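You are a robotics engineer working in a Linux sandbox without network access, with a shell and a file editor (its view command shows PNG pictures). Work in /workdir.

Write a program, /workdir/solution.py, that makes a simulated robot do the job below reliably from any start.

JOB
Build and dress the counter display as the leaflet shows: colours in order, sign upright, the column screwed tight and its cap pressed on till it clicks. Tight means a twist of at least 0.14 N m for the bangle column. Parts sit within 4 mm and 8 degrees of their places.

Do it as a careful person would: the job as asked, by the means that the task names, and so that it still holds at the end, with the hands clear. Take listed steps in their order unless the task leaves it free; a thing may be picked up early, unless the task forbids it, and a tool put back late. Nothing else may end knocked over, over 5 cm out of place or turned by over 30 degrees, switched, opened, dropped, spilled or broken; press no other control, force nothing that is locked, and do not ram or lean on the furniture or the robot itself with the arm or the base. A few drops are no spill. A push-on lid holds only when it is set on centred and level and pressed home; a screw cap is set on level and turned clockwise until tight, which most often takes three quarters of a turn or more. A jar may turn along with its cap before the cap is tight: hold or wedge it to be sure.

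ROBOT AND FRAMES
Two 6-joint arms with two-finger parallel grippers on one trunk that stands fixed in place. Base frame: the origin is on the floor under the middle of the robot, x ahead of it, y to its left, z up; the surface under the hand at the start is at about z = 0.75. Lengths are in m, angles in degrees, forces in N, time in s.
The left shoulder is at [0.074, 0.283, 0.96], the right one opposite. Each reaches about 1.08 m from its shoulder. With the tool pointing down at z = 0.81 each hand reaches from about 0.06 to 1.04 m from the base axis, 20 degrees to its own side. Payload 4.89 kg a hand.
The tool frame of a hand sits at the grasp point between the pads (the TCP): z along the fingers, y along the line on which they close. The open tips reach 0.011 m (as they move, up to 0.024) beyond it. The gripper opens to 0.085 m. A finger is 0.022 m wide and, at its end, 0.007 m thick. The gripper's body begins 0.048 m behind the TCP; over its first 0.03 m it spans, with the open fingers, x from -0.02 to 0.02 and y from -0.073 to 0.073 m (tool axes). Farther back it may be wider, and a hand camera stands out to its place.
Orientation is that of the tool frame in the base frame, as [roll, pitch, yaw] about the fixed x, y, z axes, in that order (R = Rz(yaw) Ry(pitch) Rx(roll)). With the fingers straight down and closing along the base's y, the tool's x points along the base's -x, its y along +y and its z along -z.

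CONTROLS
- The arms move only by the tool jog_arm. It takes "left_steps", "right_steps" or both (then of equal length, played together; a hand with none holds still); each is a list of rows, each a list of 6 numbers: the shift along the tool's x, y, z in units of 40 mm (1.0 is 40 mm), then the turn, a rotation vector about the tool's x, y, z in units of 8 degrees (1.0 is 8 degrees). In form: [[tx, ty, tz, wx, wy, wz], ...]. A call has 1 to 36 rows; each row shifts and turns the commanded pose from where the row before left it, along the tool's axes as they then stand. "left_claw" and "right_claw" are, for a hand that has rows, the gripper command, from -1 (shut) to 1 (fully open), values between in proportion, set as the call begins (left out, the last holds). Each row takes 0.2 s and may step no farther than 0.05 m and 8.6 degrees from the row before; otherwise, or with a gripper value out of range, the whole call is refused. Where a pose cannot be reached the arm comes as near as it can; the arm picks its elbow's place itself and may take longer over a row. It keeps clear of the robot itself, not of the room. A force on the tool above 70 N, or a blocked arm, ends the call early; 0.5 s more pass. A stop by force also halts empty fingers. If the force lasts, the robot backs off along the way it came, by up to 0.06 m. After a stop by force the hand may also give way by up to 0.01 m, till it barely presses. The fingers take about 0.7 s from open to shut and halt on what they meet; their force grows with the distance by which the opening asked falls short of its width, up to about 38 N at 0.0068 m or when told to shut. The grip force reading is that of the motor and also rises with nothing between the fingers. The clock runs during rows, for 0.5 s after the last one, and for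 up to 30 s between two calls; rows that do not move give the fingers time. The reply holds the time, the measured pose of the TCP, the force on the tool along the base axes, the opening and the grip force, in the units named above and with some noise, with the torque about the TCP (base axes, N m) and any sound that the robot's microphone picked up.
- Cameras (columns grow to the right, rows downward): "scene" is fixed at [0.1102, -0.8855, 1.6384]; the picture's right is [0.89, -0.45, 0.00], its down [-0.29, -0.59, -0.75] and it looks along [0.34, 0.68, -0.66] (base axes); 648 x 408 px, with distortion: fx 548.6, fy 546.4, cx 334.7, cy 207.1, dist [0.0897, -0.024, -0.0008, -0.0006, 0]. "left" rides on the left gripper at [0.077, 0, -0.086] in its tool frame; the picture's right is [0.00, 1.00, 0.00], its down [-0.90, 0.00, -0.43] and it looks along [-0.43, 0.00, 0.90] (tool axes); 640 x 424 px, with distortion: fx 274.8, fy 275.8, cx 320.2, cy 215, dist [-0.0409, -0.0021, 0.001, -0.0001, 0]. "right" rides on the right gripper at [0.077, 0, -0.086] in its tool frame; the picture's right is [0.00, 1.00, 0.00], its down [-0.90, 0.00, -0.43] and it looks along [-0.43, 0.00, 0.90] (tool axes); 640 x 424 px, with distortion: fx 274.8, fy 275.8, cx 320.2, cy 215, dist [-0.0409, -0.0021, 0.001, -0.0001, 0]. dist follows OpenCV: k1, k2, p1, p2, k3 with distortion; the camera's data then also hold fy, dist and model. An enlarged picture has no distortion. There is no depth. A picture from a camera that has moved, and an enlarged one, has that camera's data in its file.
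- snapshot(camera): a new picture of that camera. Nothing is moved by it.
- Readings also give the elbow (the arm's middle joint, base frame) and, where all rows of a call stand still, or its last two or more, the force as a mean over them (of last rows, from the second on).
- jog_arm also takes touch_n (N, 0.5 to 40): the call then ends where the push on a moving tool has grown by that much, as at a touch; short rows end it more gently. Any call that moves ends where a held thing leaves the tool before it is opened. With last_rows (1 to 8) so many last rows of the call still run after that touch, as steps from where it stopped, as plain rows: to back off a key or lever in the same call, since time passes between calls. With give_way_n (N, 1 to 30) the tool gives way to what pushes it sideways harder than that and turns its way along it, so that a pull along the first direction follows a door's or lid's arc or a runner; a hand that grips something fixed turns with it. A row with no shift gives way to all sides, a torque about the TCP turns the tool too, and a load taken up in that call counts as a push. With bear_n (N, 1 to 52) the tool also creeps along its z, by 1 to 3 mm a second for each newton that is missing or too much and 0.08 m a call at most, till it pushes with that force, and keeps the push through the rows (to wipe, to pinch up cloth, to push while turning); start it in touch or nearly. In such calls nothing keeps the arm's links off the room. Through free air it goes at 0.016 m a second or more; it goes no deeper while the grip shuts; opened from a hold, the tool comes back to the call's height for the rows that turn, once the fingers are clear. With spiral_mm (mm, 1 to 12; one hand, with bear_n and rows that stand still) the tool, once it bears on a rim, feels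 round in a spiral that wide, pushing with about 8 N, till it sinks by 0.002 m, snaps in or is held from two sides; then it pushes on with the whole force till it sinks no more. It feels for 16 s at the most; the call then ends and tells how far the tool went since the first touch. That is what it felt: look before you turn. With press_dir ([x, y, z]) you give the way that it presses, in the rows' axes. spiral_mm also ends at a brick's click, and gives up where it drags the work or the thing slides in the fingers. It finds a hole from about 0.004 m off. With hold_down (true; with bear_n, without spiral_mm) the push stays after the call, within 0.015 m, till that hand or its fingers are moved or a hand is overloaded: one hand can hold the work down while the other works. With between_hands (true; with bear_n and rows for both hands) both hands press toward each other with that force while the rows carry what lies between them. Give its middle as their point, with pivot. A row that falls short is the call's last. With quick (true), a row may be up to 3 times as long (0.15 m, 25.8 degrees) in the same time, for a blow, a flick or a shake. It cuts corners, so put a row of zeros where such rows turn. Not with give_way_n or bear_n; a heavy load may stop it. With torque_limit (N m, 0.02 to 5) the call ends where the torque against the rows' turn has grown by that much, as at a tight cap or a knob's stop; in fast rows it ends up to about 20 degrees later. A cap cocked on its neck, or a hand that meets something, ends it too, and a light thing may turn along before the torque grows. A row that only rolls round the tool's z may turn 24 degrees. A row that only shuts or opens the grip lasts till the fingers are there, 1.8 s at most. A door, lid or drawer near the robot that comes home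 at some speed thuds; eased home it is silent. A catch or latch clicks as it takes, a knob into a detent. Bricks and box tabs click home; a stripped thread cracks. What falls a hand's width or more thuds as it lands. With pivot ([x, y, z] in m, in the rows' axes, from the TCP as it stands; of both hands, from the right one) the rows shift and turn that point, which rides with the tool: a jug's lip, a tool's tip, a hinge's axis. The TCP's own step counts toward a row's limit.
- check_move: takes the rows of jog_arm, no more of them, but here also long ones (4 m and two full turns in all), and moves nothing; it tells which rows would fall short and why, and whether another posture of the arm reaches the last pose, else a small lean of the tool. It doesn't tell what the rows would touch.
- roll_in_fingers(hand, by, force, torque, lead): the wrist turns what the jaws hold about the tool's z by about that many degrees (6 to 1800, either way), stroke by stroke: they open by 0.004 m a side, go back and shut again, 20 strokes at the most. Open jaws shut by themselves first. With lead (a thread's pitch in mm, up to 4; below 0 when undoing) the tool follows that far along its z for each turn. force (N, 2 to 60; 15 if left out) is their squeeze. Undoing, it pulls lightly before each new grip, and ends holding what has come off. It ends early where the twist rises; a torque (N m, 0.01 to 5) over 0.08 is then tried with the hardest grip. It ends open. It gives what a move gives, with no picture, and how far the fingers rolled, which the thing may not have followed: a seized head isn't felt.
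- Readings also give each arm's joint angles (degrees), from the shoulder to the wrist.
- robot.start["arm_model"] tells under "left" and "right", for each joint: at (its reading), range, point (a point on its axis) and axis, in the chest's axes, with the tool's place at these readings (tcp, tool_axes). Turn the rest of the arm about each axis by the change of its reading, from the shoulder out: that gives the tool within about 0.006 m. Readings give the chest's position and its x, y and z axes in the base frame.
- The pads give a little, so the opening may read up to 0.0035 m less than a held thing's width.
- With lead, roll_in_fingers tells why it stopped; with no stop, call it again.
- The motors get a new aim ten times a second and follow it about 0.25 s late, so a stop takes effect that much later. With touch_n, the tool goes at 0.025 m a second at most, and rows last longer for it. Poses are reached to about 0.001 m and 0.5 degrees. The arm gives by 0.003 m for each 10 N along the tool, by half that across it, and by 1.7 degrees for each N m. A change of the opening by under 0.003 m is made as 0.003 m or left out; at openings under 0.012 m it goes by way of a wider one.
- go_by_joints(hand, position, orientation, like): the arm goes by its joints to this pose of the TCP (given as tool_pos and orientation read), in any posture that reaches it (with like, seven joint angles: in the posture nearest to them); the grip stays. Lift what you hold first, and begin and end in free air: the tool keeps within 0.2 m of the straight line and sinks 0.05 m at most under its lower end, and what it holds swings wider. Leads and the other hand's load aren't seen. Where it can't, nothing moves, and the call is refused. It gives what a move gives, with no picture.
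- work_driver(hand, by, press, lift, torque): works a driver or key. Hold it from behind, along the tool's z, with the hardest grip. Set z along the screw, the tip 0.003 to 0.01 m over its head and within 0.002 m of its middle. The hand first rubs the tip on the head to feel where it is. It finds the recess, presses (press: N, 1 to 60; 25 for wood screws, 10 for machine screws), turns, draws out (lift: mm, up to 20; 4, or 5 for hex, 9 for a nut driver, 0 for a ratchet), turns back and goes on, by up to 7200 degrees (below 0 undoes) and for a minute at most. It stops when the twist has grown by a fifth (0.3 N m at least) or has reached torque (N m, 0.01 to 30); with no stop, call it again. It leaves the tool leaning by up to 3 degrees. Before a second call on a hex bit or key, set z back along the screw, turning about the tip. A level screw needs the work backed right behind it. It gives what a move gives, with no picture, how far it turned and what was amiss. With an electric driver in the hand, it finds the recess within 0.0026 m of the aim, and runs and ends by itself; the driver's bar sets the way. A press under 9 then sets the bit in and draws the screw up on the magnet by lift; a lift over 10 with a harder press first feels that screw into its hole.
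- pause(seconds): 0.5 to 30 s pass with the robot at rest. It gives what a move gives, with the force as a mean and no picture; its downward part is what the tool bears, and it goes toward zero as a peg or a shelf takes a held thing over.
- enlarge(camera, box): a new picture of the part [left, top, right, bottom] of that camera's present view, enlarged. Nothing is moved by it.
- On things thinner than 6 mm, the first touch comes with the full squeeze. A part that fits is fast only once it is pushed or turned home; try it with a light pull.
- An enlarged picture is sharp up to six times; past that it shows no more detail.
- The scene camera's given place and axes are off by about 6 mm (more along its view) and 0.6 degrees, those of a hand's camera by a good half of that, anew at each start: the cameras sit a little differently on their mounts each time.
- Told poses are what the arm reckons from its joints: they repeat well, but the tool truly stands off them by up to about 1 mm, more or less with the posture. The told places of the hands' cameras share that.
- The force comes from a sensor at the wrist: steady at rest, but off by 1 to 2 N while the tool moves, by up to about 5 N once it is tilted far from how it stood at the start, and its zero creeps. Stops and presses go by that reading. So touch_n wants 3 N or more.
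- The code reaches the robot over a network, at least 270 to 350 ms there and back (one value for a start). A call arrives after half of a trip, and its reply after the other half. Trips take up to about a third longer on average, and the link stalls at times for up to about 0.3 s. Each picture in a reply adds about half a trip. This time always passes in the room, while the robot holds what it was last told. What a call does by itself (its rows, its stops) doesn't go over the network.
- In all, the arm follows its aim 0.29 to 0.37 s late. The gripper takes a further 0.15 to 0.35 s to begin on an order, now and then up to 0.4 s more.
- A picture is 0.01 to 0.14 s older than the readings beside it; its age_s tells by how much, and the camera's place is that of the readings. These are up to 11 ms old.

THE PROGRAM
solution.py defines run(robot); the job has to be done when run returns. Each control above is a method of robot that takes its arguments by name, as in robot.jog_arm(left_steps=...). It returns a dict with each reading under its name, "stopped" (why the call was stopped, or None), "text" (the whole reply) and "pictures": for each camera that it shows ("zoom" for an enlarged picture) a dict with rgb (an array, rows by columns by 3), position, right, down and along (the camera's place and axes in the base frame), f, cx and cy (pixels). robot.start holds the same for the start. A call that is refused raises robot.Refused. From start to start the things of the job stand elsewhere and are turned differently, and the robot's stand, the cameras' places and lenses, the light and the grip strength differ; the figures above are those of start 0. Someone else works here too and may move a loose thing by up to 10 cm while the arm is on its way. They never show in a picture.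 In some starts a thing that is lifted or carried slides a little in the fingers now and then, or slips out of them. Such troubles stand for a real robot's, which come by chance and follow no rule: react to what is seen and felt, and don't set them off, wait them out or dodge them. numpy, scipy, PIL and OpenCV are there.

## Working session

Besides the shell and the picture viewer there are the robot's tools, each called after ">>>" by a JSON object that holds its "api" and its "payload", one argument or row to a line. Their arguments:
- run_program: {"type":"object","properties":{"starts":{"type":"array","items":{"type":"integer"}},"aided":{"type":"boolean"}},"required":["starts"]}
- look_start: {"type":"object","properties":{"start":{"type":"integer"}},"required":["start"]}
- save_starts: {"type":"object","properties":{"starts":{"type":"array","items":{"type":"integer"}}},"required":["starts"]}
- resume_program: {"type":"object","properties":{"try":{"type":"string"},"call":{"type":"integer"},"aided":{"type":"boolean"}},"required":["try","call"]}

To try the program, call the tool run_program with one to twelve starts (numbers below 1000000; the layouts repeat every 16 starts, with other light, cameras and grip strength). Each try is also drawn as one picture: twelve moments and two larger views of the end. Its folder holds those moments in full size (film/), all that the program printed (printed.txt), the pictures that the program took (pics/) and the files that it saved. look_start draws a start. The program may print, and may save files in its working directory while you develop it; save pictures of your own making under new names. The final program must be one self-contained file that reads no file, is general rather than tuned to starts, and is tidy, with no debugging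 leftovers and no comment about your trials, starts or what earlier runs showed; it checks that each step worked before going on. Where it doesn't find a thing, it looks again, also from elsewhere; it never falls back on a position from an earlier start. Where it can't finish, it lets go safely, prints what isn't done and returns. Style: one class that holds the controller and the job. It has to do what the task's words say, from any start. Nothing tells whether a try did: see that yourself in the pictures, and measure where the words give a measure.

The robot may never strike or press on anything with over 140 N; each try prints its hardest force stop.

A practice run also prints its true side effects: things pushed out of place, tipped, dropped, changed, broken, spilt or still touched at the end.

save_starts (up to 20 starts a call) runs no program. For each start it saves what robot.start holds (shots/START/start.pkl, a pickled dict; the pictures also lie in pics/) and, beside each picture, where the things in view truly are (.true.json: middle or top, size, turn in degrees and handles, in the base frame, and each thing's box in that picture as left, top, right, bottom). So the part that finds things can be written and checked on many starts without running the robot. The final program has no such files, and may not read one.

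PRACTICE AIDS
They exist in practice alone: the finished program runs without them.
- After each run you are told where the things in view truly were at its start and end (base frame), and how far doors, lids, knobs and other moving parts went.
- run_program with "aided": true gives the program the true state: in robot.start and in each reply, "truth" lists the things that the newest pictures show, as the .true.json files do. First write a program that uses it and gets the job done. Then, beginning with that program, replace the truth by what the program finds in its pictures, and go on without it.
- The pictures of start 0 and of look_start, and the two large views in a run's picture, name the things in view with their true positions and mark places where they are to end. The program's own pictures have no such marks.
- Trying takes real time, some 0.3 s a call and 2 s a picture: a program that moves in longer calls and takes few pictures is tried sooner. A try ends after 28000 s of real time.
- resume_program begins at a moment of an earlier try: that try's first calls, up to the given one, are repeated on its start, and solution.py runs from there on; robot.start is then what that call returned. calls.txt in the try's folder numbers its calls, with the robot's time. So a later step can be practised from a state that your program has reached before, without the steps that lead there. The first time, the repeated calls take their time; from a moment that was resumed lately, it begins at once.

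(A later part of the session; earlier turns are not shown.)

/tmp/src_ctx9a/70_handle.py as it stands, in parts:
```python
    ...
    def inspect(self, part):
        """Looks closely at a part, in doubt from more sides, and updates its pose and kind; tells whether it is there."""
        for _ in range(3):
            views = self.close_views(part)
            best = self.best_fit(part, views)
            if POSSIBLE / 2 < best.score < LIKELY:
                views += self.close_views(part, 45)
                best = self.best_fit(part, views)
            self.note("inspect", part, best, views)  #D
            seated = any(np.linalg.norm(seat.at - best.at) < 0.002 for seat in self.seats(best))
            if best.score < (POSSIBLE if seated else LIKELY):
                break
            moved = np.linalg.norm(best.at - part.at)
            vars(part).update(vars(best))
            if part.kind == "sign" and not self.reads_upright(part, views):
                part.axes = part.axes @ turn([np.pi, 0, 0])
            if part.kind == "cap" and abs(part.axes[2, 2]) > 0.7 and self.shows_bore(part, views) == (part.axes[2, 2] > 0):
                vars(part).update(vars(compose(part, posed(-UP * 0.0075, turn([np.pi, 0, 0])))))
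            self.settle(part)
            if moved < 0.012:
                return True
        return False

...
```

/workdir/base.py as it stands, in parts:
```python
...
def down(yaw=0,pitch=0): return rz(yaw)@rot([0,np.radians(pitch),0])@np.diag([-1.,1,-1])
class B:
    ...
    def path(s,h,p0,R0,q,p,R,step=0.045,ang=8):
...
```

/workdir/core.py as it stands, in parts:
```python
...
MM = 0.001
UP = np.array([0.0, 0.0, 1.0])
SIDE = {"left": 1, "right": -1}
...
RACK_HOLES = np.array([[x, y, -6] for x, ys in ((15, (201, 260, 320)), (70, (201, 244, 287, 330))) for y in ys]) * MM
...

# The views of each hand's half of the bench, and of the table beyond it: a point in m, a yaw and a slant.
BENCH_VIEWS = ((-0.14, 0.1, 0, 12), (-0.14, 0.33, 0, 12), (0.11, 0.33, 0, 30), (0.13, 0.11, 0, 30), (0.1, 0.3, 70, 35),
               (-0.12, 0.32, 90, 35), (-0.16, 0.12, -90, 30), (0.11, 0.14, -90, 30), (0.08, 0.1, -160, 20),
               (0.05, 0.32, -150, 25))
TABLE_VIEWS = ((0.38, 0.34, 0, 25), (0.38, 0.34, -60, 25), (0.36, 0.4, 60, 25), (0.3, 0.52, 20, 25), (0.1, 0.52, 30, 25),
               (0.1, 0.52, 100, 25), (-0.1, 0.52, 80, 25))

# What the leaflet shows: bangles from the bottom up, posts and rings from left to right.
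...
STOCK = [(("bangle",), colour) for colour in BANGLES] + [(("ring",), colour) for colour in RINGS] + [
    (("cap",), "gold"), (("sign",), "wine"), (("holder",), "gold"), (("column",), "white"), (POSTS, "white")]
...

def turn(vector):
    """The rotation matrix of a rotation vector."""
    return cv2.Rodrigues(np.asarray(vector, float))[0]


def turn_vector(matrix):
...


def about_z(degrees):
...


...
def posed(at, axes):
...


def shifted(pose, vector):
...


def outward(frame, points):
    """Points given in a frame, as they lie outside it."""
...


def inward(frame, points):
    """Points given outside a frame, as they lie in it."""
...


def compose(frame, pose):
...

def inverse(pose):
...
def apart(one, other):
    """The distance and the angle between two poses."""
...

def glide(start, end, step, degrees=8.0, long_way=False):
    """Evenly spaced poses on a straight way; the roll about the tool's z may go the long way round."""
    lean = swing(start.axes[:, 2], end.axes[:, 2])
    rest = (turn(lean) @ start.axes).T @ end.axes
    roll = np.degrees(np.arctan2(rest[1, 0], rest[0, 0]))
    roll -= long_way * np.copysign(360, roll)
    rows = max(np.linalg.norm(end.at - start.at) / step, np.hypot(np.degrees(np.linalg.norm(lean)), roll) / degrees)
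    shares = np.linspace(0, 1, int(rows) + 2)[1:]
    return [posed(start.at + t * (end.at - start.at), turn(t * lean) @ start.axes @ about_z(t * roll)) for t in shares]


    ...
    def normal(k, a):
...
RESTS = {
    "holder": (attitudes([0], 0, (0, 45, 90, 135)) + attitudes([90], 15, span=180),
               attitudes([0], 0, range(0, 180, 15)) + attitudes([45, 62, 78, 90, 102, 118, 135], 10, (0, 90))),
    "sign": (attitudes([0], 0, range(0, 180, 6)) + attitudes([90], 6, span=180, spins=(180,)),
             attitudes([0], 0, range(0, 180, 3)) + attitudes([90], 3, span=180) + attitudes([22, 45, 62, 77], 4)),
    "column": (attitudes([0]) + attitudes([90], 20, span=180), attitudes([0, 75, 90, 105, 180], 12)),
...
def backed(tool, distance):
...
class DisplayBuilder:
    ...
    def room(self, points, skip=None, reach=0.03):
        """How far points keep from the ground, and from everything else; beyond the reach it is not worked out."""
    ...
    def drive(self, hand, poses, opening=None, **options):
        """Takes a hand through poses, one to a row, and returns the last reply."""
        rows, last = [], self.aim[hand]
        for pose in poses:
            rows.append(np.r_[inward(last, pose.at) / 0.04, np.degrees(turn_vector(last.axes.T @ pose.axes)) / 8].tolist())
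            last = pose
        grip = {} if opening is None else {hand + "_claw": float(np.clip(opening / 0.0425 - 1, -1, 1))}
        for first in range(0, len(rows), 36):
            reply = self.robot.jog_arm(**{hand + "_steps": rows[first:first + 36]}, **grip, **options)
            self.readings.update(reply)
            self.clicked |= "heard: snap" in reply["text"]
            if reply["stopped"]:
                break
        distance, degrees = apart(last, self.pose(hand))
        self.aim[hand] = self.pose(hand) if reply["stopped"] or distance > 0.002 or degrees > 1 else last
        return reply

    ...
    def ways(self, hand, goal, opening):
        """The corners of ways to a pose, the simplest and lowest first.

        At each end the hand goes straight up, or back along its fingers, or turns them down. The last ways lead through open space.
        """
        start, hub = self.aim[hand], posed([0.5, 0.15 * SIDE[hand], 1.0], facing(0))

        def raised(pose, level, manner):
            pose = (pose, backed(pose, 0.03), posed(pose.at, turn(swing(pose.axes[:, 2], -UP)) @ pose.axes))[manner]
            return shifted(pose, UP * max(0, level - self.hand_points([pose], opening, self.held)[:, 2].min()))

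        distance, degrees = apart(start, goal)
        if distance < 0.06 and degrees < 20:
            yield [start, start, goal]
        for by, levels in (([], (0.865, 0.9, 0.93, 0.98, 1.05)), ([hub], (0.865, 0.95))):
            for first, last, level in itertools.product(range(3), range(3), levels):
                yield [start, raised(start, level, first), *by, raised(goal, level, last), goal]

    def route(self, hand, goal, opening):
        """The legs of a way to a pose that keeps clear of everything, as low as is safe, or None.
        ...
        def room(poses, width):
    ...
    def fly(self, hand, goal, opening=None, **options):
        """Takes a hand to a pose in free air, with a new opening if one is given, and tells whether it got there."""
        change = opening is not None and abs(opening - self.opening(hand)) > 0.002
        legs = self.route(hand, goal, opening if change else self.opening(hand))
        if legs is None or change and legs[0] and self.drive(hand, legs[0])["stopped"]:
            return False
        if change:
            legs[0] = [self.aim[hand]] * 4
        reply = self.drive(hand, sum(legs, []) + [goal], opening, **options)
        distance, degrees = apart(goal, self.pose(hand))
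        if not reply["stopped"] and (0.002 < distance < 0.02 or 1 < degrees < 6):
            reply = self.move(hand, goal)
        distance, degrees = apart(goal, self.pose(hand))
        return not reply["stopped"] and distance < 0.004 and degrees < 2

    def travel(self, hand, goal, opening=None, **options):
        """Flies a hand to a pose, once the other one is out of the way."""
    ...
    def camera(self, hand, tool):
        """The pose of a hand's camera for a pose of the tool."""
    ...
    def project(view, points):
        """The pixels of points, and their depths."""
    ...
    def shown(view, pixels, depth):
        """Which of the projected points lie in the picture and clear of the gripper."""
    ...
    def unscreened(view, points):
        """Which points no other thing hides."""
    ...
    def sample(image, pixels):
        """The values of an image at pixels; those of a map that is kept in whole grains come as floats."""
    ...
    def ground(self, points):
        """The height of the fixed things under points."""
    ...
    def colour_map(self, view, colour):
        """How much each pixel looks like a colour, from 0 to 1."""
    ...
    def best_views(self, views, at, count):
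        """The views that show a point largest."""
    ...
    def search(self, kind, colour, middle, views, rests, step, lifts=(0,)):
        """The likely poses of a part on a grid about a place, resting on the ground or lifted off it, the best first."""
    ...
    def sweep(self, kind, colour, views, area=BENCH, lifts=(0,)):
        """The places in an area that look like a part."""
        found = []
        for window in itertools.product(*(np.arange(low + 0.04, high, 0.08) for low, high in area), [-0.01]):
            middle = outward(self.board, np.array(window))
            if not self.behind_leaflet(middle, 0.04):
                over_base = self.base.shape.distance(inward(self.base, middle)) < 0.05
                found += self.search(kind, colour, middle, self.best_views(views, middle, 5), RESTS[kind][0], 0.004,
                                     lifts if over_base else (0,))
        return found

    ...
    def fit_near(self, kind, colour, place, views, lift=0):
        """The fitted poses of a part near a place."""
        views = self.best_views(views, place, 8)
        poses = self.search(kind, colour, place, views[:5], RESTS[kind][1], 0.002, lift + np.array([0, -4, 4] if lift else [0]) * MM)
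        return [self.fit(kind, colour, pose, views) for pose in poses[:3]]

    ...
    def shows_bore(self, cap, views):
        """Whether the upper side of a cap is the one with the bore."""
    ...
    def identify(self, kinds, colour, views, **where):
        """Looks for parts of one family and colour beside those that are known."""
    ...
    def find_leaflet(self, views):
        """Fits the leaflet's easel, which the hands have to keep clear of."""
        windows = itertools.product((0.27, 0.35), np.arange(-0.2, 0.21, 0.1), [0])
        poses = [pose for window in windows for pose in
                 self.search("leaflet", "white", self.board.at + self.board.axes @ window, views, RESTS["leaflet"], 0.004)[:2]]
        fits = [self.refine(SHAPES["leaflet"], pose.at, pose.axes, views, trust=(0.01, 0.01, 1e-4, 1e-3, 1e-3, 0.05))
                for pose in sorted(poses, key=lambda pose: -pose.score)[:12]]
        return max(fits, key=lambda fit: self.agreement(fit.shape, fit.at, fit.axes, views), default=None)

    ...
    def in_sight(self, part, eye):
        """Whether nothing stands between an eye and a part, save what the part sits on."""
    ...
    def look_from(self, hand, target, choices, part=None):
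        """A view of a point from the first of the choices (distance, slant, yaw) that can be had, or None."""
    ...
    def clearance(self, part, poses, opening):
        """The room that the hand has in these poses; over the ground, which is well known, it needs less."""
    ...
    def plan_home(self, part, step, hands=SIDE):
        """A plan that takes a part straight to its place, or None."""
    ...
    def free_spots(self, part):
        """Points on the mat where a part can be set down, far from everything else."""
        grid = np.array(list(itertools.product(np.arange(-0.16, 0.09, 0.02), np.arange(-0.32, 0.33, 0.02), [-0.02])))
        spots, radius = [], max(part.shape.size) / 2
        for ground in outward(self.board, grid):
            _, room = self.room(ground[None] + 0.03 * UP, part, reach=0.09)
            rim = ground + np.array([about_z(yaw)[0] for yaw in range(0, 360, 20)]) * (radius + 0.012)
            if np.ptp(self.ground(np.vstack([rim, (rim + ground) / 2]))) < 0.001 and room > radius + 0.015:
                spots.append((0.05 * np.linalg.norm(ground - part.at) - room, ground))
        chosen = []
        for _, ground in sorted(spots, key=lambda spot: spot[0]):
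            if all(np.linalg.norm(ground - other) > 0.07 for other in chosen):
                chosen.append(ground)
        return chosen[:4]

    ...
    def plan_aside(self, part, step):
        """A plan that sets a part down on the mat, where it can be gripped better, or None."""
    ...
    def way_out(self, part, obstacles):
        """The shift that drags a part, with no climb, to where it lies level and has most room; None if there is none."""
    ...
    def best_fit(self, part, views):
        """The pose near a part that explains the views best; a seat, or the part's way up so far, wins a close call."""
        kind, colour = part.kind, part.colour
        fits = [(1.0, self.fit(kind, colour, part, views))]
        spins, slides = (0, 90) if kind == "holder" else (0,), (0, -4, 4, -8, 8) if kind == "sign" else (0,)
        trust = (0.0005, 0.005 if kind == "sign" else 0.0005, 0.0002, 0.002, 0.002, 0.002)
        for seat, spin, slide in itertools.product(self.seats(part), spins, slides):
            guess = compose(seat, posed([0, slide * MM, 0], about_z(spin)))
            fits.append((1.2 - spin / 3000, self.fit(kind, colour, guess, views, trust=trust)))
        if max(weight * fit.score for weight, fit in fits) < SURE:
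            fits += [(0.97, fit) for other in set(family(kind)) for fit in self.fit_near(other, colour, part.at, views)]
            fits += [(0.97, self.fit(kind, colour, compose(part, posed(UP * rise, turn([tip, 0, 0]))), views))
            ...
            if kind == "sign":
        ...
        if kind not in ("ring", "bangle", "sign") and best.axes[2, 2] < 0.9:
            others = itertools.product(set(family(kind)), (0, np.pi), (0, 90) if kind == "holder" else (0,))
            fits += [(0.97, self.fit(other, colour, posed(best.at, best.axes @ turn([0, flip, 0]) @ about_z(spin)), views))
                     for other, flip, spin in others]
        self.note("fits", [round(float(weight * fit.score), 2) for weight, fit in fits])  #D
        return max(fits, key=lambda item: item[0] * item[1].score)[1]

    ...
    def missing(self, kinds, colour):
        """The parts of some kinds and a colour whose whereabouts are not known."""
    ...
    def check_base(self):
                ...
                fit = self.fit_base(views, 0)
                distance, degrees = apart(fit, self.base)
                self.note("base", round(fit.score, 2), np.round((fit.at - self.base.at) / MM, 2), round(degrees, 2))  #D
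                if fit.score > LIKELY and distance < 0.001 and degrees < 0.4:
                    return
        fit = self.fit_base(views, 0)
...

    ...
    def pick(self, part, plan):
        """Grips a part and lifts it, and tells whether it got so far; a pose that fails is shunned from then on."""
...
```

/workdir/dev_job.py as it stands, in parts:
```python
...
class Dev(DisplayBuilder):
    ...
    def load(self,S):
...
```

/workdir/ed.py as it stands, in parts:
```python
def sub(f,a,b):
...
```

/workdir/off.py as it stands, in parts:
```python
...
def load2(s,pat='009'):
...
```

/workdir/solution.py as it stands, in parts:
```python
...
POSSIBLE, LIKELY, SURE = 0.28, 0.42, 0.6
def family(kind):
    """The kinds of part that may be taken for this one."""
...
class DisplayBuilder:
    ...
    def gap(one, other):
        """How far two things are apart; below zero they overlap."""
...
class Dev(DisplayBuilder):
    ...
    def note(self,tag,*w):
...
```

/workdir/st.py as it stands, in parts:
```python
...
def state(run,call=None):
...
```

```bash
cd /workdir; python3 - <<'E'
from ed import *
sub('src/70_handle.py','''            if best.score < (POSSIBLE if seated else LIKELY):
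                break
''','''            twins = [other for other in self.parts if other is not part and other.kind in family(best.kind)
                     and other.colour == best.colour and self.gap(best, other) < -0.004]
            if twins or best.score < (POSSIBLE if seated else LIKELY):
                break
''')
E
cat build.py ed.py; python3 build.py; wc solution.py; awk 'length>120{print FILENAME": "FNR": "length}' solution.py | wc -l; python3 -m pyflakes solution.py; python3 -m pycodestyle --version; python3 --version
```

```text
# python3 build.py [dev [NAME=expr ...] [from=runs/xxx:call]]   (no dev: final file, lines ending in #D stripped)
import glob,sys,pickle,base64,zlib
s=''.join(open(f).read() for f in sorted(glob.glob('/workdir/src/*.py')))
open('/workdir/core.py','w').write(s+'\nDisplayBuilder.note=lambda *a:None\n')
if len(sys.argv)>1:
    s+='\n'+open('/workdir/'+sys.argv[1]+'.py').read()
    s+='\n'+open('/workdir/hooks.py').read()
    S=pickle.load(open('/workdir/states.pkl','rb'))
    for a in sys.argv[2:]:
        if a.startswith('from='):
            f,c=a[5:].split(':'); S={'resume':dict(pickle.load(open(f'/workdir/runs/{f}/pics.pkl','rb'))[0],k=int(c[3:])) if c.startswith('end') else pickle.load(open(f'/workdir/runs/{f}/states.pkl','rb'))[int(c)]}; print('resume at call',S['resume']['n'])
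        elif a=='fresh': S={}
        else: s+='\n'+a+'\n'
    s+='\nSTATES=%r\n'%base64.b64encode(zlib.compress(pickle.dumps(S)))
else:
    s='\n'.join(l for l in s.split('\n') if not l.endswith('#D'))
    assert 'self.note' not in s
compile(s,'solution.py','exec')
open('/workdir/solution.py','w').write(s)
def sub(f,a,b):
    f='/workdir/'+f; s=open(f).read(); assert s.count(a)==1,(f,s.count(a),a); open(f,'w').write(s.replace(a,b))
def method(f,name,new):
    import re
    f='/workdir/'+f; s=open(f).read(); i=s.index(f'    def {name}(')
    m=re.search(r'\n\n    (def |@|# ---)|\n\n\n|\n*\Z',s[i:]); open(f,'w').write(s[:i]+new.strip('\n')+s[i+m.start():])
  1843  12513 104031 solution.py
55
Python 3.13.15
python3.13: No module named pyflakes
python3.13: No module named pycodestyle
```

```bash
cd /workdir; for f in src/*.py; do awk -v f=$f 'length>120 && !/#D$/{print f":"FNR": "$0}' $f; done
```

```text
src/00_head.py:54: TABLE_VIEWS = ((0.38, 0.34, 0, 25), (0.38, 0.34, -60, 25), (0.36, 0.4, 60, 25), (0.3, 0.52, 20, 25), (0.1, 0.52, 30, 25),
src/00_head.py:73: HOPS = np.array([(0, 0, 0)] + [(radius * np.cos(way), radius * np.sin(way), 0) for radius, first in ((0.9, 0), (1.6, 30))
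src/00_head.py:186:     return Record(edges=edges, faces=faces, distance=distance, skin=skin, size=np.ptp(skin, axis=0), extent=np.abs(skin).max(0),
src/10_class.py:7:         self.arms = {hand: {key: np.array(value) for key, value in robot.start["arm_model"][hand].items()} for hand in SIDE}
src/20_move.py:34:         """Whether the joints keep off their stops, the elbow is bent, and the wrist is clear of the trunk and the other arm."""
src/20_move.py:39:                 and np.hypot(*wrist.T[:2]).min() > 0.15 and np.linalg.norm(inward(self.chest, wrist) - shoulder, axis=1).min() > 0.28)
src/20_move.py:83:             rows.append(np.r_[inward(last, pose.at) / 0.04, np.degrees(turn_vector(last.axes.T @ pose.axes)) / 8].tolist())
src/20_move.py:114:         At each end the hand goes straight up, or back along its fingers, or turns them down. The last ways lead through open space.
src/30_see.py:26:         lens = np.array([[picture["f"], 0, picture["cx"]], [0, picture.get("fy", picture["f"]), picture["cy"]], [0, 0, 1]])
src/30_see.py:28:             warp = cv2.initUndistortRectifyMap(lens, np.array(picture["dist"], float), None, lens, rgb.shape[1::-1], cv2.CV_32F)
src/30_see.py:171:         """The visible outline of a shape, with a block's creases: the points, their pixels, outward normals and depths."""
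src/30_see.py:187:         keep = self.shown(view, pixels, depth) & self.unscreened(view, points) & (points[:, 2] > self.ground(points) - 0.003)
src/30_see.py:203:         offsets = (steps[2:-2] + 0.5 * (right - left) / np.maximum(2 * middle - left - right, 1e-6)) / line.scale[:, None]
src/30_see.py:238:         It counts for less if the edges all run one way. On a printed thing, those with its colour beyond them don't count.
src/30_see.py:257:         points = outward(self.board, np.array([[x, y, -0.02] for x in (-0.11, 0.1) for y in np.arange(-0.15, 0.16, 0.03)]))
src/40_find.py:21:         cells = np.float32((points[..., :2] - self.map_corner) / MM).reshape(-1, points.shape[-2] if points.ndim > 1 else 1, 2)
src/40_find.py:55:             near, far = ([self.sample(slope, pixels + side * k * np.dstack([normal.real, normal.imag])) for side in (1, -1)]
src/40_find.py:73:         """The likely poses of a part on a grid about a place, resting on the ground or lifted off it, the best first."""
src/40_find.py:94:                     tint += self.sample(self.colour_map(view, colour), pixels - np.float32(line.flat * scale * 0.002)).sum(1)
src/40_find.py:112:                     found += [compose(view, posed(at.ravel(), turn(vector))) for vector, at, miss in zip(*solutions) if miss < 4]
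src/40_find.py:151:         poses = self.search(kind, colour, place, views[:5], RESTS[kind][1], 0.002, lift + np.array([0, -4, 4] if lift else [0]) * MM)
src/40_find.py:159:             halves = [self.project(view, outward(sign, np.dstack([0 * up, end * along, half * up]))) for half in (1, -1)]
src/40_find.py:187:         fits = [fit for seed in seeds for kind in set(kinds) for fit in self.fit_near(kind, colour, seed.at, views, seed.lift)]
src/40_find.py:205:                  self.search("leaflet", "white", self.board.at + self.board.axes @ window, views, RESTS["leaflet"], 0.004)[:2]]
src/50_survey.py:20:             if pose and (part is None or self.in_sight(part, self.camera(hand, pose).at)) and self.travel(hand, pose, 0.085):
src/50_survey.py:42:                 for distance, yaw, slant in ((0.3, 0, 45), (0.25, -75, 15), (0.27, -140, 25), (0.25, 75, 30), (0.21, 0, 15)):
src/50_survey.py:63:             views.append(self.look_from(hand, target, itertools.product((0.28, 0.33), (slant, slant / 3, slant + 15), yaws)))
src/50_survey.py:73:         views = [self.look_from(hand, target, itertools.product((0.27, 0.33), (28, 12), yaw + np.array([0, 25, -25, 50, -50])))
src/50_survey.py:82:         views = [self.look_from(hand, part.at, itertools.product((0.19, 0.26), (38, 25, 12), yaws), part) for yaws in sides]
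src/60_plan.py:10:         """For each hand the best pose of the tool, within its budget, that holds a part by a grip in one of these places."""
src/60_plan.py:16:                 shun = sum(distance < 0.02 and degrees < 25 for distance, degrees in (apart(tool, bad) for bad in self.shunned))
src/60_plan.py:17:                 tools.append((tilt / 60 + abs(tool.axes[2, 1]) + 0.2 * (1 + tool.axes[0, 0]) + drop / 0.015 + shun, tool, drop))
src/60_plan.py:38:         """The best hand and grip to take a part to one of some places, on the display or aside; None if there is none."""
src/60_plan.py:40:         sides = {hand: min(side * part.at[1], max(side * place.at[1] for place in places)) for hand, side in SIDE.items()
src/60_plan.py:42:         stretch = {hand: 4 * max(0, -side) + 0.05 * (hand != self.active) for hand, side in sides.items() if side > -0.25}
src/60_plan.py:44:             budgets = {hand: least - grip.cost - cost for hand, cost in stretch.items() if grip.cost + cost < least - 0.15}
src/60_plan.py:113:         """A plan that takes a flat sign by its long edges, the finger tips sunk to the ground, and offers it; or None."""
src/60_plan.py:117:                 offer = compose(self.board, posed([-0.11, 0, 0.13], about_z(-90 * SIDE[hand]) @ turn([0, np.pi / 4, 0])))
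src/60_plan.py:126:         """The shift that drags a part, with no climb, to where it lies level and has most room; None if there is none."""
src/60_plan.py:132:         covered = cv2.fillConvexPoly(np.zeros(heights.shape, np.uint8), cv2.convexHull(self.cells(part, part.shape.skin)), 1)
src/60_plan.py:149:                     options.append((min(room(level)[down, across].min(), 30) + min(margin, 20) / 2 - distance / 8, way * distance * MM))
src/70_handle.py:22:         seats = [compose(self.base, step.place) for step in self.steps if (step.kind, step.colour) == (part.kind, part.colour)]
src/70_handle.py:24:             seats += [compose(self.board, posed(hole + UP * (part.shape.size[2] / 2 - 0.012), np.eye(3))) for hole in RACK_HOLES]
src/70_handle.py:45:                 fits += [(0.97, self.fit(kind, colour, compose(fit, posed(np.zeros(3), about_z(tip))), views, reach=0.008))
src/70_handle.py:50:             fits += [(0.97, self.fit(other, colour, posed(best.at, best.axes @ turn([0, flip, 0]) @ about_z(spin)), views))
src/70_handle.py:56:         """Looks closely at a part, in doubt from more sides, and updates its pose and kind; tells whether it is there."""
src/70_handle.py:73:             if part.kind == "cap" and abs(part.axes[2, 2]) > 0.7 and self.shows_bore(part, views) == (part.axes[2, 2] > 0):
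src/70_handle.py:98:         """Finds all the parts that are still loose, with a close look at the doubtful and a second search for the missing."""
src/70_handle.py:111:         """A loose part, freshly measured. One that has gone is sought nearby, then on the display, then farther and farther out."""
src/70_handle.py:136:         """The base's pose that explains some views best, sought so many steps of 3 cm and 8 degrees about its last one."""
src/70_handle.py:141:                 fit = self.refine(self.base.shape, guess.at, guess.axes, views, reach, (0.02, 0.02, 1e-5, 1e-4, 1e-4, 0.2))
src/70_handle.py:188:         for x, z, tip in ((0, 0, 0), (5, 0, 0), (-5, 0, 0), (0, 5, 0), (0, 10, 0), (0, 0, 0.2), (0, 0, -0.2)) * (part.kind != "sign"):
src/70_handle.py:196:             doubts = sum(distance < 0.002 and degrees < 3 for distance, degrees in (apart(seen, tried) for tried in held.tried))
src/70_handle.py:271:         """Turns the sign, held by its edges, for the other hand to take by its faces; returns that hand's plan, or None."""
src/70_handle.py:308:         tool = max(tools, key=lambda tool: self.clearance(part, [tool, shifted(tool, shift / 2), shifted(tool, shift)], 0))
```

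```bash
cd /workdir; cp core.py /tmp/core_before.py; cat > /tmp/tidy1.py <<'E'
import sys; sys.path.insert(0,'/workdir')
from ed import *
H,C,M,S,F,V,P,D,J=['src/'+n+'.py' for n in '00_head 10_class 20_move 30_see 40_find 50_survey 60_plan 70_handle 80_job'.split()]
sub(H,'''BENCH_VIEWS = ((-0.14, 0.1, 0, 12), (-0.14, 0.33, 0, 12), (0.11, 0.33, 0, 30), (0.13, 0.11, 0, 30), (0.1, 0.3, 70, 35),
               (-0.12, 0.32, 90, 35), (-0.16, 0.12, -90, 30), (0.11, 0.14, -90, 30), (0.08, 0.1, -160, 20),
               (0.05, 0.32, -150, 25))
TABLE_VIEWS = ((0.38, 0.34, 0, 25), (0.38, 0.34, -60, 25), (0.36, 0.4, 60, 25), (0.3, 0.52, 20, 25), (0.1, 0.52, 30, 25),
               (0.1, 0.52, 100, 25), (-0.1, 0.52, 80, 25))
''','''BENCH_VIEWS = ((-0.14, 0.1, 0, 12), (-0.14, 0.33, 0, 12), (0.11, 0.33, 0, 30), (0.13, 0.11, 0, 30),
               (0.1, 0.3, 70, 35), (-0.12, 0.32, 90, 35), (-0.16, 0.12, -90, 30), (0.11, 0.14, -90, 30),
               (0.08, 0.1, -160, 20), (0.05, 0.32, -150, 25))
TABLE_VIEWS = ((0.38, 0.34, 0, 25), (0.38, 0.34, -60, 25), (0.36, 0.4, 60, 25), (0.3, 0.52, 20, 25),
               (0.1, 0.52, 30, 25), (0.1, 0.52, 100, 25), (-0.1, 0.52, 80, 25))
''')
sub(H,'''HOPS = np.array([(0, 0, 0)] + [(radius * np.cos(way), radius * np.sin(way), 0) for radius, first in ((0.9, 0), (1.6, 30))
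                               for way in np.radians(first + np.array([0, 120, 240, 60, 180, 300]))]) * MM
''','''HOPS = np.array([(0, 0, 0)] + [(radius * np.cos(way), radius * np.sin(way), 0)
                               for radius, first in ((0.9, 0), (1.6, 30))
                               for way in np.radians(first + np.array([0, 120, 240, 60, 180, 300]))]) * MM
''')
sub(H,'''size=np.ptp(skin, axis=0), extent=np.abs(skin).max(0),
                  core=core''','''size=np.ptp(skin, axis=0),
                  extent=np.abs(skin).max(0), core=core''')
sub(C,'''        self.arms = {hand: {key: np.array(value) for key, value in robot.start["arm_model"][hand].items()} for hand in SIDE}
''','''        self.arms = {hand: {key: np.array(value) for key, value in robot.start["arm_model"][hand].items()}
                     for hand in SIDE}
''')
sub(M,'''"""Whether the joints keep off their stops, the elbow is bent, and the wrist is clear of the trunk and the other arm."""''',
      '''"""Whether the joints keep off their stops, the elbow is bent, and the wrist clears the trunk and other arm."""''')
sub(M,'''                and np.hypot(*wrist.T[:2]).min() > 0.15 and np.linalg.norm(inward(self.chest, wrist) - shoulder, axis=1).min() > 0.28)''',
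'''                and np.hypot(*wrist.T[:2]).min() > 0.15
                and np.linalg.norm(inward(self.chest, wrist) - shoulder, axis=1).min() > 0.28)''')
sub(M,'''            rows.append(np.r_[inward(last, pose.at) / 0.04, np.degrees(turn_vector(last.axes.T @ pose.axes)) / 8].tolist())
''','''            step = compose(inverse(last), pose)
            rows.append(np.r_[step.at / 0.04, np.degrees(turn_vector(step.axes)) / 8].tolist())
''')
sub(M,'''        At each end the hand goes straight up, or back along its fingers, or turns them down. The last ways lead through open space.
''','''        At each end the hand goes straight up, or back along its fingers, or turns them down.
        The last ways lead through open space.
''')
sub(S,'''        lens = np.array([[picture["f"], 0, picture["cx"]], [0, picture.get("fy", picture["f"]), picture["cy"]], [0, 0, 1]])
        if "dist" in picture:
            warp = cv2.initUndistortRectifyMap(lens, np.array(picture["dist"], float), None, lens, rgb.shape[1::-1], cv2.CV_32F)
''','''        lens = np.diag([picture["f"], picture.get("fy", picture["f"]), 1.0])
        lens[:2, 2] = picture["cx"], picture["cy"]
        if "dist" in picture:
            distortion = np.array(picture["dist"], float)
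            warp = cv2.initUndistortRectifyMap(lens, distortion, None, lens, rgb.shape[1::-1], cv2.CV_32F)
''')
sub(S,'''"""The visible outline of a shape, with a block's creases: the points, their pixels, outward normals and depths."""''',
      '''"""The visible outline of a shape, with a block's creases: points, their pixels, outward normals and depths."""''')
sub(S,'''        keep = self.shown(view, pixels, depth) & self.unscreened(view, points) & (points[:, 2] > self.ground(points) - 0.003)
''','''        above_ground = points[:, 2] > self.ground(points) - 0.003
        keep = self.shown(view, pixels, depth) & self.unscreened(view, points) & above_ground
''')
sub(S,'''        offsets = (steps[2:-2] + 0.5 * (right - left) / np.maximum(2 * middle - left - right, 1e-6)) / line.scale[:, None]
''','''        peaks = steps[2:-2] + 0.5 * (right - left) / np.maximum(2 * middle - left - right, 1e-6)
        offsets = peaks / line.scale[:, None]
''')
sub(S,'''        It counts for less if the edges all run one way. On a printed thing, those with its colour beyond them don't count.
''','''        It counts for less if the edges all run one way.
        On a printed thing, those with its colour beyond them don't count.
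''')
sub(S,'''        points = outward(self.board, np.array([[x, y, -0.02] for x in (-0.11, 0.1) for y in np.arange(-0.15, 0.16, 0.03)]))
''','''        points = outward(self.board, lattice((-0.11, 0.1), np.arange(-0.15, 0.16, 0.03), [-0.02]))
''')
sub(H,'''def turn(vector):
''','''def lattice(*coordinates):
    """All the points that have one of the given values for each coordinate."""
    return np.array(list(itertools.product(*coordinates)))


def turn(vector):
''')
sub(P,'''        grid = np.array(list(itertools.product(np.arange(-0.16, 0.09, 0.02), np.arange(-0.32, 0.33, 0.02), [-0.02])))
''','''        grid = lattice(np.arange(-0.16, 0.09, 0.02), np.arange(-0.32, 0.33, 0.02), [-0.02])
''')
sub(F,'''        cells = np.float32((points[..., :2] - self.map_corner) / MM).reshape(-1, points.shape[-2] if points.ndim > 1 else 1, 2)
''','''        row = points.shape[-2] if points.ndim > 1 else 1
        cells = np.float32((points[..., :2] - self.map_corner) / MM).reshape(-1, row, 2)
''')
sub(F,'''            near, far = ([self.sample(slope, pixels + side * k * np.dstack([normal.real, normal.imag])) for side in (1, -1)]
                         for k in (1, 3))
''','''            step = np.dstack([normal.real, normal.imag])
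            near, far = ([self.sample(slope, pixels + side * k * step) for side in (1, -1)] for k in (1, 3))
''')
sub(F,'''"""The likely poses of a part on a grid about a place, resting on the ground or lifted off it, the best first."""''',
      '''"""The likely poses of a part on a grid about a place, on the ground or lifted off it, the best first."""''')
sub(F,'''                    tint += self.sample(self.colour_map(view, colour), pixels - np.float32(line.flat * scale * 0.002)).sum(1)
''','''                    inside = pixels - np.float32(line.flat * scale * 0.002)
                    tint += self.sample(self.colour_map(view, colour), inside).sum(1)
''')
sub(F,'''                    found += [compose(view, posed(at.ravel(), turn(vector))) for vector, at, miss in zip(*solutions) if miss < 4]
''','''                    found += [compose(view, posed(at.ravel(), turn(vector)))
                              for vector, at, miss in zip(*solutions) if miss < 4]
''')
sub(F,'''        views = self.best_views(views, place, 8)
        poses = self.search(kind, colour, place, views[:5], RESTS[kind][1], 0.002, lift + np.array([0, -4, 4] if lift else [0]) * MM)
''','''        views, lifts = self.best_views(views, place, 8), lift + np.array([0, -4, 4] if lift else [0]) * MM
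        poses = self.search(kind, colour, place, views[:5], RESTS[kind][1], 0.002, lifts)
''')
sub(F,'''            halves = [self.project(view, outward(sign, np.dstack([0 * up, end * along, half * up]))) for half in (1, -1)]
''','''            halves = [self.project(view, outward(sign, np.dstack([0 * up, end * along, half * up])))
                      for half in (1, -1)]
''')
sub(F,'''        fits = [fit for seed in seeds for kind in set(kinds) for fit in self.fit_near(kind, colour, seed.at, views, seed.lift)]
''','''        fits = [fit for seed, kind in itertools.product(seeds, set(kinds))
                for fit in self.fit_near(kind, colour, seed.at, views, seed.lift)]
''')
sub(F,'''        windows = itertools.product((0.27, 0.35), np.arange(-0.2, 0.21, 0.1), [0])
        poses = [pose for window in windows for pose in
                 self.search("leaflet", "white", self.board.at + self.board.axes @ window, views, RESTS["leaflet"], 0.004)[:2]]
''','''        windows = outward(self.board, lattice((0.27, 0.35), np.arange(-0.2, 0.21, 0.1), [0]))
        poses = [pose for window in windows
                 for pose in self.search("leaflet", "white", window, views, RESTS["leaflet"], 0.004)[:2]]
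''')
sub(F,'''        for window in itertools.product(*(np.arange(low + 0.04, high, 0.08) for low, high in area), [-0.01]):
            middle = outward(self.board, np.array(window))
''','''        for middle in outward(self.board, lattice(*(np.arange(low + 0.04, high, 0.08) for low, high in area), [-0.01])):
''')
sub(V,'''            if pose and (part is None or self.in_sight(part, self.camera(hand, pose).at)) and self.travel(hand, pose, 0.085):
''','''            usable = pose and (part is None or self.in_sight(part, self.camera(hand, pose).at))
            if usable and self.travel(hand, pose, 0.085):
''')
sub(V,'''                for distance, yaw, slant in ((0.3, 0, 45), (0.25, -75, 15), (0.27, -140, 25), (0.25, 75, 30), (0.21, 0, 15)):
''','''                for distance, yaw, slant in BASE_VIEWS:
''')
sub(H,'''# The views of each hand's half of the bench''','''# The views of the base from which a hand's camera is calibrated: a distance in m, a yaw and a slant.
BASE_VIEWS = ((0.3, 0, 45), (0.25, -75, 15), (0.27, -140, 25), (0.25, 75, 30), (0.21, 0, 15))

# The views of each hand's half of the bench''')
sub(V,'''            views.append(self.look_from(hand, target, itertools.product((0.28, 0.33), (slant, slant / 3, slant + 15), yaws)))
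''','''            choices = itertools.product((0.28, 0.33), (slant, slant / 3, slant + 15), yaws)
            views.append(self.look_from(hand, target, choices))
''')
sub(V,'''        views = [self.look_from(hand, target, itertools.product((0.27, 0.33), (28, 12), yaw + np.array([0, 25, -25, 50, -50])))
                 for yaw in (100, 0, -100)]
''','''        sides = [yaw + np.array([0, 25, -25, 50, -50]) for yaw in (100, 0, -100)]
        views = [self.look_from(hand, target, itertools.product((0.27, 0.33), (28, 12), yaws)) for yaws in sides]
''')
sub(V,'''        views = [self.look_from(hand, part.at, itertools.product((0.19, 0.26), (38, 25, 12), yaws), part) for yaws in sides]
''','''        views = [self.look_from(hand, part.at, itertools.product((0.19, 0.26), (38, 25, 12), yaws), part)
                 for yaws in sides]
''')
sub(P,'''"""For each hand the best pose of the tool, within its budget, that holds a part by a grip in one of these places."""''',
      '''"""For each hand the best tool pose, within its budget, that holds a part by a grip in one of these places."""''')
sub(P,'''                shun = sum(distance < 0.02 and degrees < 25 for distance, degrees in (apart(tool, bad) for bad in self.shunned))
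                tools.append((tilt / 60 + abs(tool.axes[2, 1]) + 0.2 * (1 + tool.axes[0, 0]) + drop / 0.015 + shun, tool, drop))
''','''                ease = tilt / 60 + abs(tool.axes[2, 1]) + 0.2 * (1 + tool.axes[0, 0]) + drop / 0.015
                tools.append((ease + sum(close(tool, bad, 0.02, 25) for bad in self.shunned), tool, drop))
''')
sub(H,'''def glide(''','''def close(one, other, distance, degrees):
    """Whether two poses are less than a distance and an angle apart."""
    return bool(np.all(np.less(apart(one, other), (distance, degrees))))


def glide(''')
sub(D,'''            doubts = sum(distance < 0.002 and degrees < 3 for distance, degrees in (apart(seen, tried) for tried in held.tried))
''','''            doubts = sum(close(seen, tried, 0.002, 3) for tried in held.tried)
''')
sub(M,'''        distance, degrees = apart(last, self.pose(hand))
        self.aim[hand] = self.pose(hand) if reply["stopped"] or distance > 0.002 or degrees > 1 else last
''','''        self.aim[hand] = last if not reply["stopped"] and close(last, self.pose(hand), 0.002, 1) else self.pose(hand)
''')
sub(M,'''        distance, degrees = apart(start, goal)
        if distance < 0.06 and degrees < 20:
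''','''        if close(start, goal, 0.06, 20):
''')
sub(M,'''        distance, degrees = apart(goal, self.pose(hand))
        return not reply["stopped"] and distance < 0.004 and degrees < 2
''','''        return not reply["stopped"] and close(goal, self.pose(hand), 0.004, 2)
''')
sub(D,'''                distance, degrees = apart(fit, self.base)
                self.note("base", round(fit.score, 2), np.round((fit.at - self.base.at) / MM, 2), round(degrees, 2))  #D
                if fit.score > LIKELY and distance < 0.001 and degrees < 0.4:
''','''                self.note("base", round(fit.score, 2), np.round((fit.at - self.base.at) / MM, 2), round(apart(fit, self.base)[1], 2))  #D
                if fit.score > LIKELY and close(fit, self.base, 0.001, 0.4):
''')
sub(P,'''"""The best hand and grip to take a part to one of some places, on the display or aside; None if there is none."""''',
      '''"""The best hand and grip to take a part to one of some places, on the display or aside, or None."""''')
sub(P,'''        sides = {hand: min(side * part.at[1], max(side * place.at[1] for place in places)) for hand, side in SIDE.items()
                 if hand in hands}
        stretch = {hand: 4 * max(0, -side) + 0.05 * (hand != self.active) for hand, side in sides.items() if side > -0.25}
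''','''        across = {hand: max(0, -side * part.at[1], min(-side * place.at[1] for place in places))
                  for hand, side in SIDE.items() if hand in hands}
        stretch = {hand: 4 * far + 0.05 * (hand != self.active) for hand, far in across.items() if far < 0.25}
''')
sub(P,'''            budgets = {hand: least - grip.cost - cost for hand, cost in stretch.items() if grip.cost + cost < least - 0.15}
''','''            budgets = {hand: least - grip.cost - cost for hand, cost in stretch.items()
                       if grip.cost + cost < least - 0.15}
''')
sub(P,'''"""A plan that takes a flat sign by its long edges, the finger tips sunk to the ground, and offers it; or None."""''',
      '''"""A plan that takes a flat sign by its long edges, finger tips on the ground, and offers it, or None."""''')
sub(P,'''                offer = compose(self.board, posed([-0.11, 0, 0.13], about_z(-90 * SIDE[hand]) @ turn([0, np.pi / 4, 0])))
                offer = compose(offer, inverse(grip))
''','''                aloft = posed([-0.11, 0, 0.13], about_z(-90 * SIDE[hand]) @ turn([0, np.pi / 4, 0]))
                offer = compose(compose(self.board, aloft), inverse(grip))
''')
sub(P,'''"""The shift that drags a part, with no climb, to where it lies level and has most room; None if there is none."""''',
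      '''"""The shift that drags a part, with no climb, to where it lies level and has most room, or None."""''')
sub(P,'''        covered = cv2.fillConvexPoly(np.zeros(heights.shape, np.uint8), cv2.convexHull(self.cells(part, part.shape.skin)), 1)
''','''        covered = np.zeros(heights.shape, np.uint8)
        cv2.fillConvexPoly(covered, cv2.convexHull(self.cells(part, part.shape.skin)), 1)
''')
sub(P,'''                    options.append((min(room(level)[down, across].min(), 30) + min(margin, 20) / 2 - distance / 8, way * distance * MM))
''','''                    merit = min(room(level)[down, across].min(), 30) + min(margin, 20) / 2 - distance / 8
                    options.append((merit, way * distance * MM))
''')
sub(D,'''        seats = [compose(self.base, step.place) for step in self.steps if (step.kind, step.colour) == (part.kind, part.colour)]
''','''        seats = [compose(self.base, step.place) for step in self.steps
                 if (step.kind, step.colour) == (part.kind, part.colour)]
''')
sub(D,'''            seats += [compose(self.board, posed(hole + UP * (part.shape.size[2] / 2 - 0.012), np.eye(3))) for hole in RACK_HOLES]
''','''            middles = RACK_HOLES + UP * (part.shape.size[2] / 2 - 0.012)
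            seats += [compose(self.board, posed(middle, np.eye(3))) for middle in middles]
''')
sub(D,'''                fits += [(0.97, self.fit(kind, colour, compose(fit, posed(np.zeros(3), about_z(tip))), views, reach=0.008))
''','''                fits += [(0.97, self.fit(kind, colour, posed(fit.at, fit.axes @ about_z(tip)), views, reach=0.008))
''')
sub(D,'''            others = itertools.product(set(family(kind)), (0, np.pi), (0, 90) if kind == "holder" else (0,))
            fits += [(0.97, self.fit(other, colour, posed(best.at, best.axes @ turn([0, flip, 0]) @ about_z(spin)), views))
                     for other, flip, spin in others]
''','''            for other, flip, spin in itertools.product(set(family(kind)), (0, np.pi), spins):
                guess = posed(best.at, best.axes @ turn([0, flip, 0]) @ about_z(spin))
                fits.append((0.97, self.fit(other, colour, guess, views)))
''')
sub(D,'''"""Looks closely at a part, in doubt from more sides, and updates its pose and kind; tells whether it is there."""''',
      '''"""Looks closely at a part, in doubt from more sides, updates its pose and kind, and tells if it is there."""''')
sub(D,'''            if part.kind == "cap" and abs(part.axes[2, 2]) > 0.7 and self.shows_bore(part, views) == (part.axes[2, 2] > 0):
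''','''            rise = part.axes[2, 2]
            if part.kind == "cap" and abs(rise) > 0.7 and self.shows_bore(part, views) == (rise > 0):
''')
sub(D,'''"""Finds all the parts that are still loose, with a close look at the doubtful and a second search for the missing."""''',
      '''"""Finds all the loose parts, with a close look at the doubtful and a second search for the missing."""''')
sub(D,'''"""A loose part, freshly measured. One that has gone is sought nearby, then on the display, then farther and farther out."""''',
      '''"""A loose part, freshly measured. One that has gone is sought nearby, on the display, and ever farther out."""''')
sub(D,'''"""The base's pose that explains some views best, sought so many steps of 3 cm and 8 degrees about its last one."""
        fits, steps = [], range(-spread, spread + 1)
''','''"""The base's pose that explains some views best, sought so many steps of 3 cm and 8 degrees about its last."""
        fits, steps, trust = [], range(-spread, spread + 1), (0.02, 0.02, 1e-5, 1e-4, 1e-4, 0.2)
''')
sub(D,'''views, reach, (0.02, 0.02, 1e-5, 1e-4, 1e-4, 0.2))''','''views, reach, trust)''')
sub(D,'''        for x, z, tip in ((0, 0, 0), (5, 0, 0), (-5, 0, 0), (0, 5, 0), (0, 10, 0), (0, 0, 0.2), (0, 0, -0.2)) * (part.kind != "sign"):
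''','''        slips = (0, 0, 0), (5, 0, 0), (-5, 0, 0), (0, 5, 0), (0, 10, 0), (0, 0, 0.2), (0, 0, -0.2)
        for x, z, tip in () if part.kind == "sign" else slips:
''')
sub(D,'''"""Turns the sign, held by its edges, for the other hand to take by its faces; returns that hand's plan, or None."""''',
      '''"""Offers the sign, held by its edges, to the other hand; returns that hand's plan, or None."""''')
sub(D,'''        tool = max(tools, key=lambda tool: self.clearance(part, [tool, shifted(tool, shift / 2), shifted(tool, shift)], 0))
''','''        tool = max(tools, key=lambda tool: self.clearance(part, [shifted(tool, k * shift) for k in (0, 0.5, 1)], 0))
''')
E
python3 /tmp/tidy1.py && python3 build.py && awk 'length>120{print FNR": "$0}' solution.py; wc -l solution.py; cat off.py | head -40
python3 - <<'E'
import ast,re,collections
src=open('/workdir/solution.py').read(); t=ast.parse(src)
names=collections.Counter(re.findall(r'\w+',src))
for n in ast.walk(t):
    if isinstance(n,(ast.FunctionDef,)) and names[n.name]<2: print('unused def',n.name)
    if isinstance(n,ast.FunctionDef):
        st={x.id for x in ast.walk(n) if isinstance(x,ast.Name) and isinstance(x.ctx,ast.Store)}|{a.arg for a in n.args.args}
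        ld={x.id for x in ast.walk(n) if isinstance(x,ast.Name) and isinstance(x.ctx,ast.Load)}
        if st-ld-{'_'}: print(n.name,'unused',st-ld-{'_'})
        if not ast.get_docstring(n): print('nodoc',n.name,end='; ')
for n in t.body:
    if isinstance(n,ast.Assign):
        for x in ast.walk(n.targets[0]):
            if isinstance(x,ast.Name) and names[x.id]<2: print('unused const',x.id)
E
```

```text
1876 solution.py
import pickle,glob,time,numpy as np,cv2
from types import SimpleNamespace as NS
from core import *
from mont import mont
np.set_printoptions(precision=4,suppress=True,linewidth=160)
def load(s,cal=2):
    B0,st,L=pickle.load(open(glob.glob(f'/workdir/runs/00[78]_start{s}/log.pkl')[0],'rb'))
    d=DisplayBuilder(NS(start=st)); V=[]; T={}
    if cal==2: d.mount,d.offset,d.base=pickle.load(open('/workdir/cal.pkl','rb'))[s]
    for tag,h,r,last in L:
        d.readings.update(last); v=d.make_view(h,r['pictures'][h]); v.tag=tag; v.last=last; V.append(v)
        for t in r['truth']: T[(t['name'],tuple(t['centre']))]=t
    d.B0=B0
    if cal==1:
        d.base=next(b for b in map(d.match_base,V) if b); d.ok=d.solve_mounts(V)
    if cal:
        d.base.shape=SHAPES['base']; d.board=NS(at=d.base.at.copy(),axes=d.base.axes.copy(),shape=SHAPES['board']); d.map_ground()
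        d.balance_colours(V); d.fits=[]
    return d,V,list(T.values())
def draw(d,v,fits,z=1,img=None):
    i=cv2.resize(np.ascontiguousarray(v.rgb[...,::-1]).astype(np.uint8),None,fx=z,fy=z,interpolation=cv2.INTER_CUBIC) if img is None else img
    for f in fits:
        for u in d.outline(v,f.shape,f.at,f.axes).pixels: cv2.circle(i,tuple(np.round(((u+0.5)*z-0.5)*8).astype(int)),6,(0,0,255) if getattr(f,'c',0)==0 else (0,255,0),-1,cv2.LINE_AA,3)
    return i
def crop(d,v,f,size=320,mm=110):
    u,dep=d.project(v,f.at); half=mm*1e-3*v.lens[0,0]/dep/2; z=size/2/half
    M=np.array([[z,0,size/2-z*u[0]],[0,z,size/2-z*u[1]]]); i=cv2.warpAffine(np.ascontiguousarray(v.rgb[...,::-1]).astype(np.uint8),M,(size,size),flags=cv2.INTER_CUBIC)
    for p in d.outline(v,f.shape,f.at,f.axes).pixels: cv2.circle(i,tuple(np.round((M@[*p,1])*8).astype(int)),7,(0,0,255),-1,cv2.LINE_AA,3)
    return i
def load2(s,pat='009'):
    st,L,T,(m,o,b,lf)=pickle.load(open(glob.glob(f'/workdir/runs/{pat}_start{s}/log.pkl')[0],'rb'))
    d=DisplayBuilder(NS(start=st)); d.mount,d.offset,d.base=m,o,b; d.base.shape=SHAPES['base']; d.board=NS(at=b.at,axes=b.axes,shape=SHAPES['board']); d.map_ground(); V=[]; d.fits=[]
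    for k,a,p,last in L:
        d.readings.update(last); v=d.make_view(a['camera'],p); v.tag=k; v.last=last; V.append(v)
    d.balance_colours(V[1:11]); d.leaflet=NS(at=lf[0],axes=lf[1],shape=SHAPES['leaflet']); d.aim={h:d.pose(h) for h in SIDE}
    return d,V,T
nodoc other_hand; nodoc nearer_hand; nodoc unit; nodoc turn_vector; nodoc about_z; nodoc angle; nodoc posed; nodoc shifted; nodoc compose; nodoc inverse; nodoc post; nodoc backed; nodoc run; nodoc radial; nodoc normal; nodoc distance; nodoc distance; unused def __init__
nodoc __init__; nodoc opening; hand_points unused {'self'}
nodoc set_fingers; nodoc behind_leaflet; nodoc holding; nodoc raised; nodoc room; nodoc misses; nodoc height; nodoc entered; 
```

```bash
cd /workdir; export OMP_NUM_THREADS=1 OPENBLAS_NUM_THREADS=1 PYTHONHASHSEED=1; cat > t_eq.py <<'E'
import sys,importlib.util
spec=importlib.util.spec_from_file_location('core',sys.argv[1]); m=importlib.util.module_from_spec(spec); sys.modules['core']=m; spec.loader.exec_module(m)
from st import *
d,V,T=load2(18)
print(np.round(d.find_leaflet(V[:11]).at,5))
for kinds,colour in STOCK:
    d.parts+=d.identify(d.missing(kinds,colour),colour,V)
for p in d.parts: print(p.kind,p.colour,np.round(p.at,5),round(float(p.score),3))
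S=pickle.load(open('runs/030_start33/states.pkl','rb'))
for c in list(S)[::5]:
    d=state('030_start33',c); st=d.steps[S[c]['k']]
    p=next(p for p in d.parts if not p.placed and (p.kind,p.colour)==(st.kind,st.colour))
    pl=d.plan_home(p,st) or d.plan_aside(p,st)
    print(c,st.kind,pl and (pl.hand,round(pl.cost,4),np.round(pl.pick.tool.at,4)),pl and len(sum(d.route(pl.hand,backed(pl.pick.tool,.045),pl.pick.opening) or [[]],[])), d.way_out(p,d.parts))
E
(python3 t_eq.py /tmp/core_before.py > /tmp/e1.txt 2>&1 & python3 t_eq.py /workdir/core.py > /tmp/e2.txt 2>&1; wait); diff /tmp/e1.txt /tmp/e2.txt && echo same; cat /tmp/e2.txt
```

```text
same
[ 0.6932 -0.0348  0.8891]
bangle teal [ 0.3138 -0.1864  0.769 ] 0.714
bangle yellow [ 0.2378 -0.1595  0.7673] 0.692
bangle pink [ 0.2628 -0.2697  0.769 ] 0.721
bangle black [ 0.5121 -0.2714  0.769 ] 0.53
ring red [0.5264 0.4118 0.7665] 0.336
ring orange [0.3201 0.2503 0.767 ] 0.628
ring green [0.2395 0.2984 0.7618] 0.42
ring blue [0.2515 0.1264 0.767 ] 0.413
ring purple [0.267  0.1952 0.7685] 0.629
cap gold [ 0.3679 -0.335   0.7666] 0.649
sign wine [0.2951 0.0496 0.7943] 0.675
holder gold [0.4603 0.31   0.812 ] 0.441
holder gold [0.4605 0.3701 0.812 ] 0.419
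column white [ 0.552  -0.1921  0.7842] 0.747
tall post white [0.378  0.2414 0.802 ] 0.623
short post white [0.5496 0.1625 0.788 ] 0.615
short post white [0.5152 0.2939 0.79  ] 0.556
medium post white [0.5557 0.2763 0.795 ] 0.548
medium post white [0.6    0.3014 0.783 ] 0.439
67 holder ('left', np.float64(0.4104), array([0.5096, 0.2105, 0.8169])) 12 [ 0.0145 -0.0039  0.    ]
143 sign ('right', np.float64(0.4279), array([ 0.5403, -0.0134,  0.8803])) 15 None
263 bangle ('right', np.float64(0.7668), array([ 0.4698, -0.3605,  0.7852])) 9 [0.015 0.    0.   ]
352 bangle ('right', np.float64(1.2652), array([ 0.5001, -0.1565,  0.8204])) 11 [ 0.0039 -0.0145  0.    ]
411 cap ('right', np.float64(0.5898), array([ 0.4249, -0.278 ,  0.7886])) 12 [0.015 0.    0.   ]
481 short post ('left', np.float64(1.2787), array([0.5648, 0.2368, 0.8028])) 12 [-0.0075  0.013   0.    ]
559 medium post ('right', np.float64(0.2174), array([ 0.4557, -0.0559,  0.8106])) 12 [0.013  0.0075 0.    ]
614 ring ('left', np.float64(1.4421), array([0.3096, 0.2941, 0.7885])) 12 [0.015 0.    0.   ]
682 ring ('right', np.float64(1.2868), array([ 0.4554, -0.0556,  0.8349])) 12 [0.0433 0.025  0.    ]
```

```bash
cd /workdir; python3 build.py; grep -c "#D\|self.note" solution.py; cp solution.py /workdir/final_v1.py.txt
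```

```text
0
```

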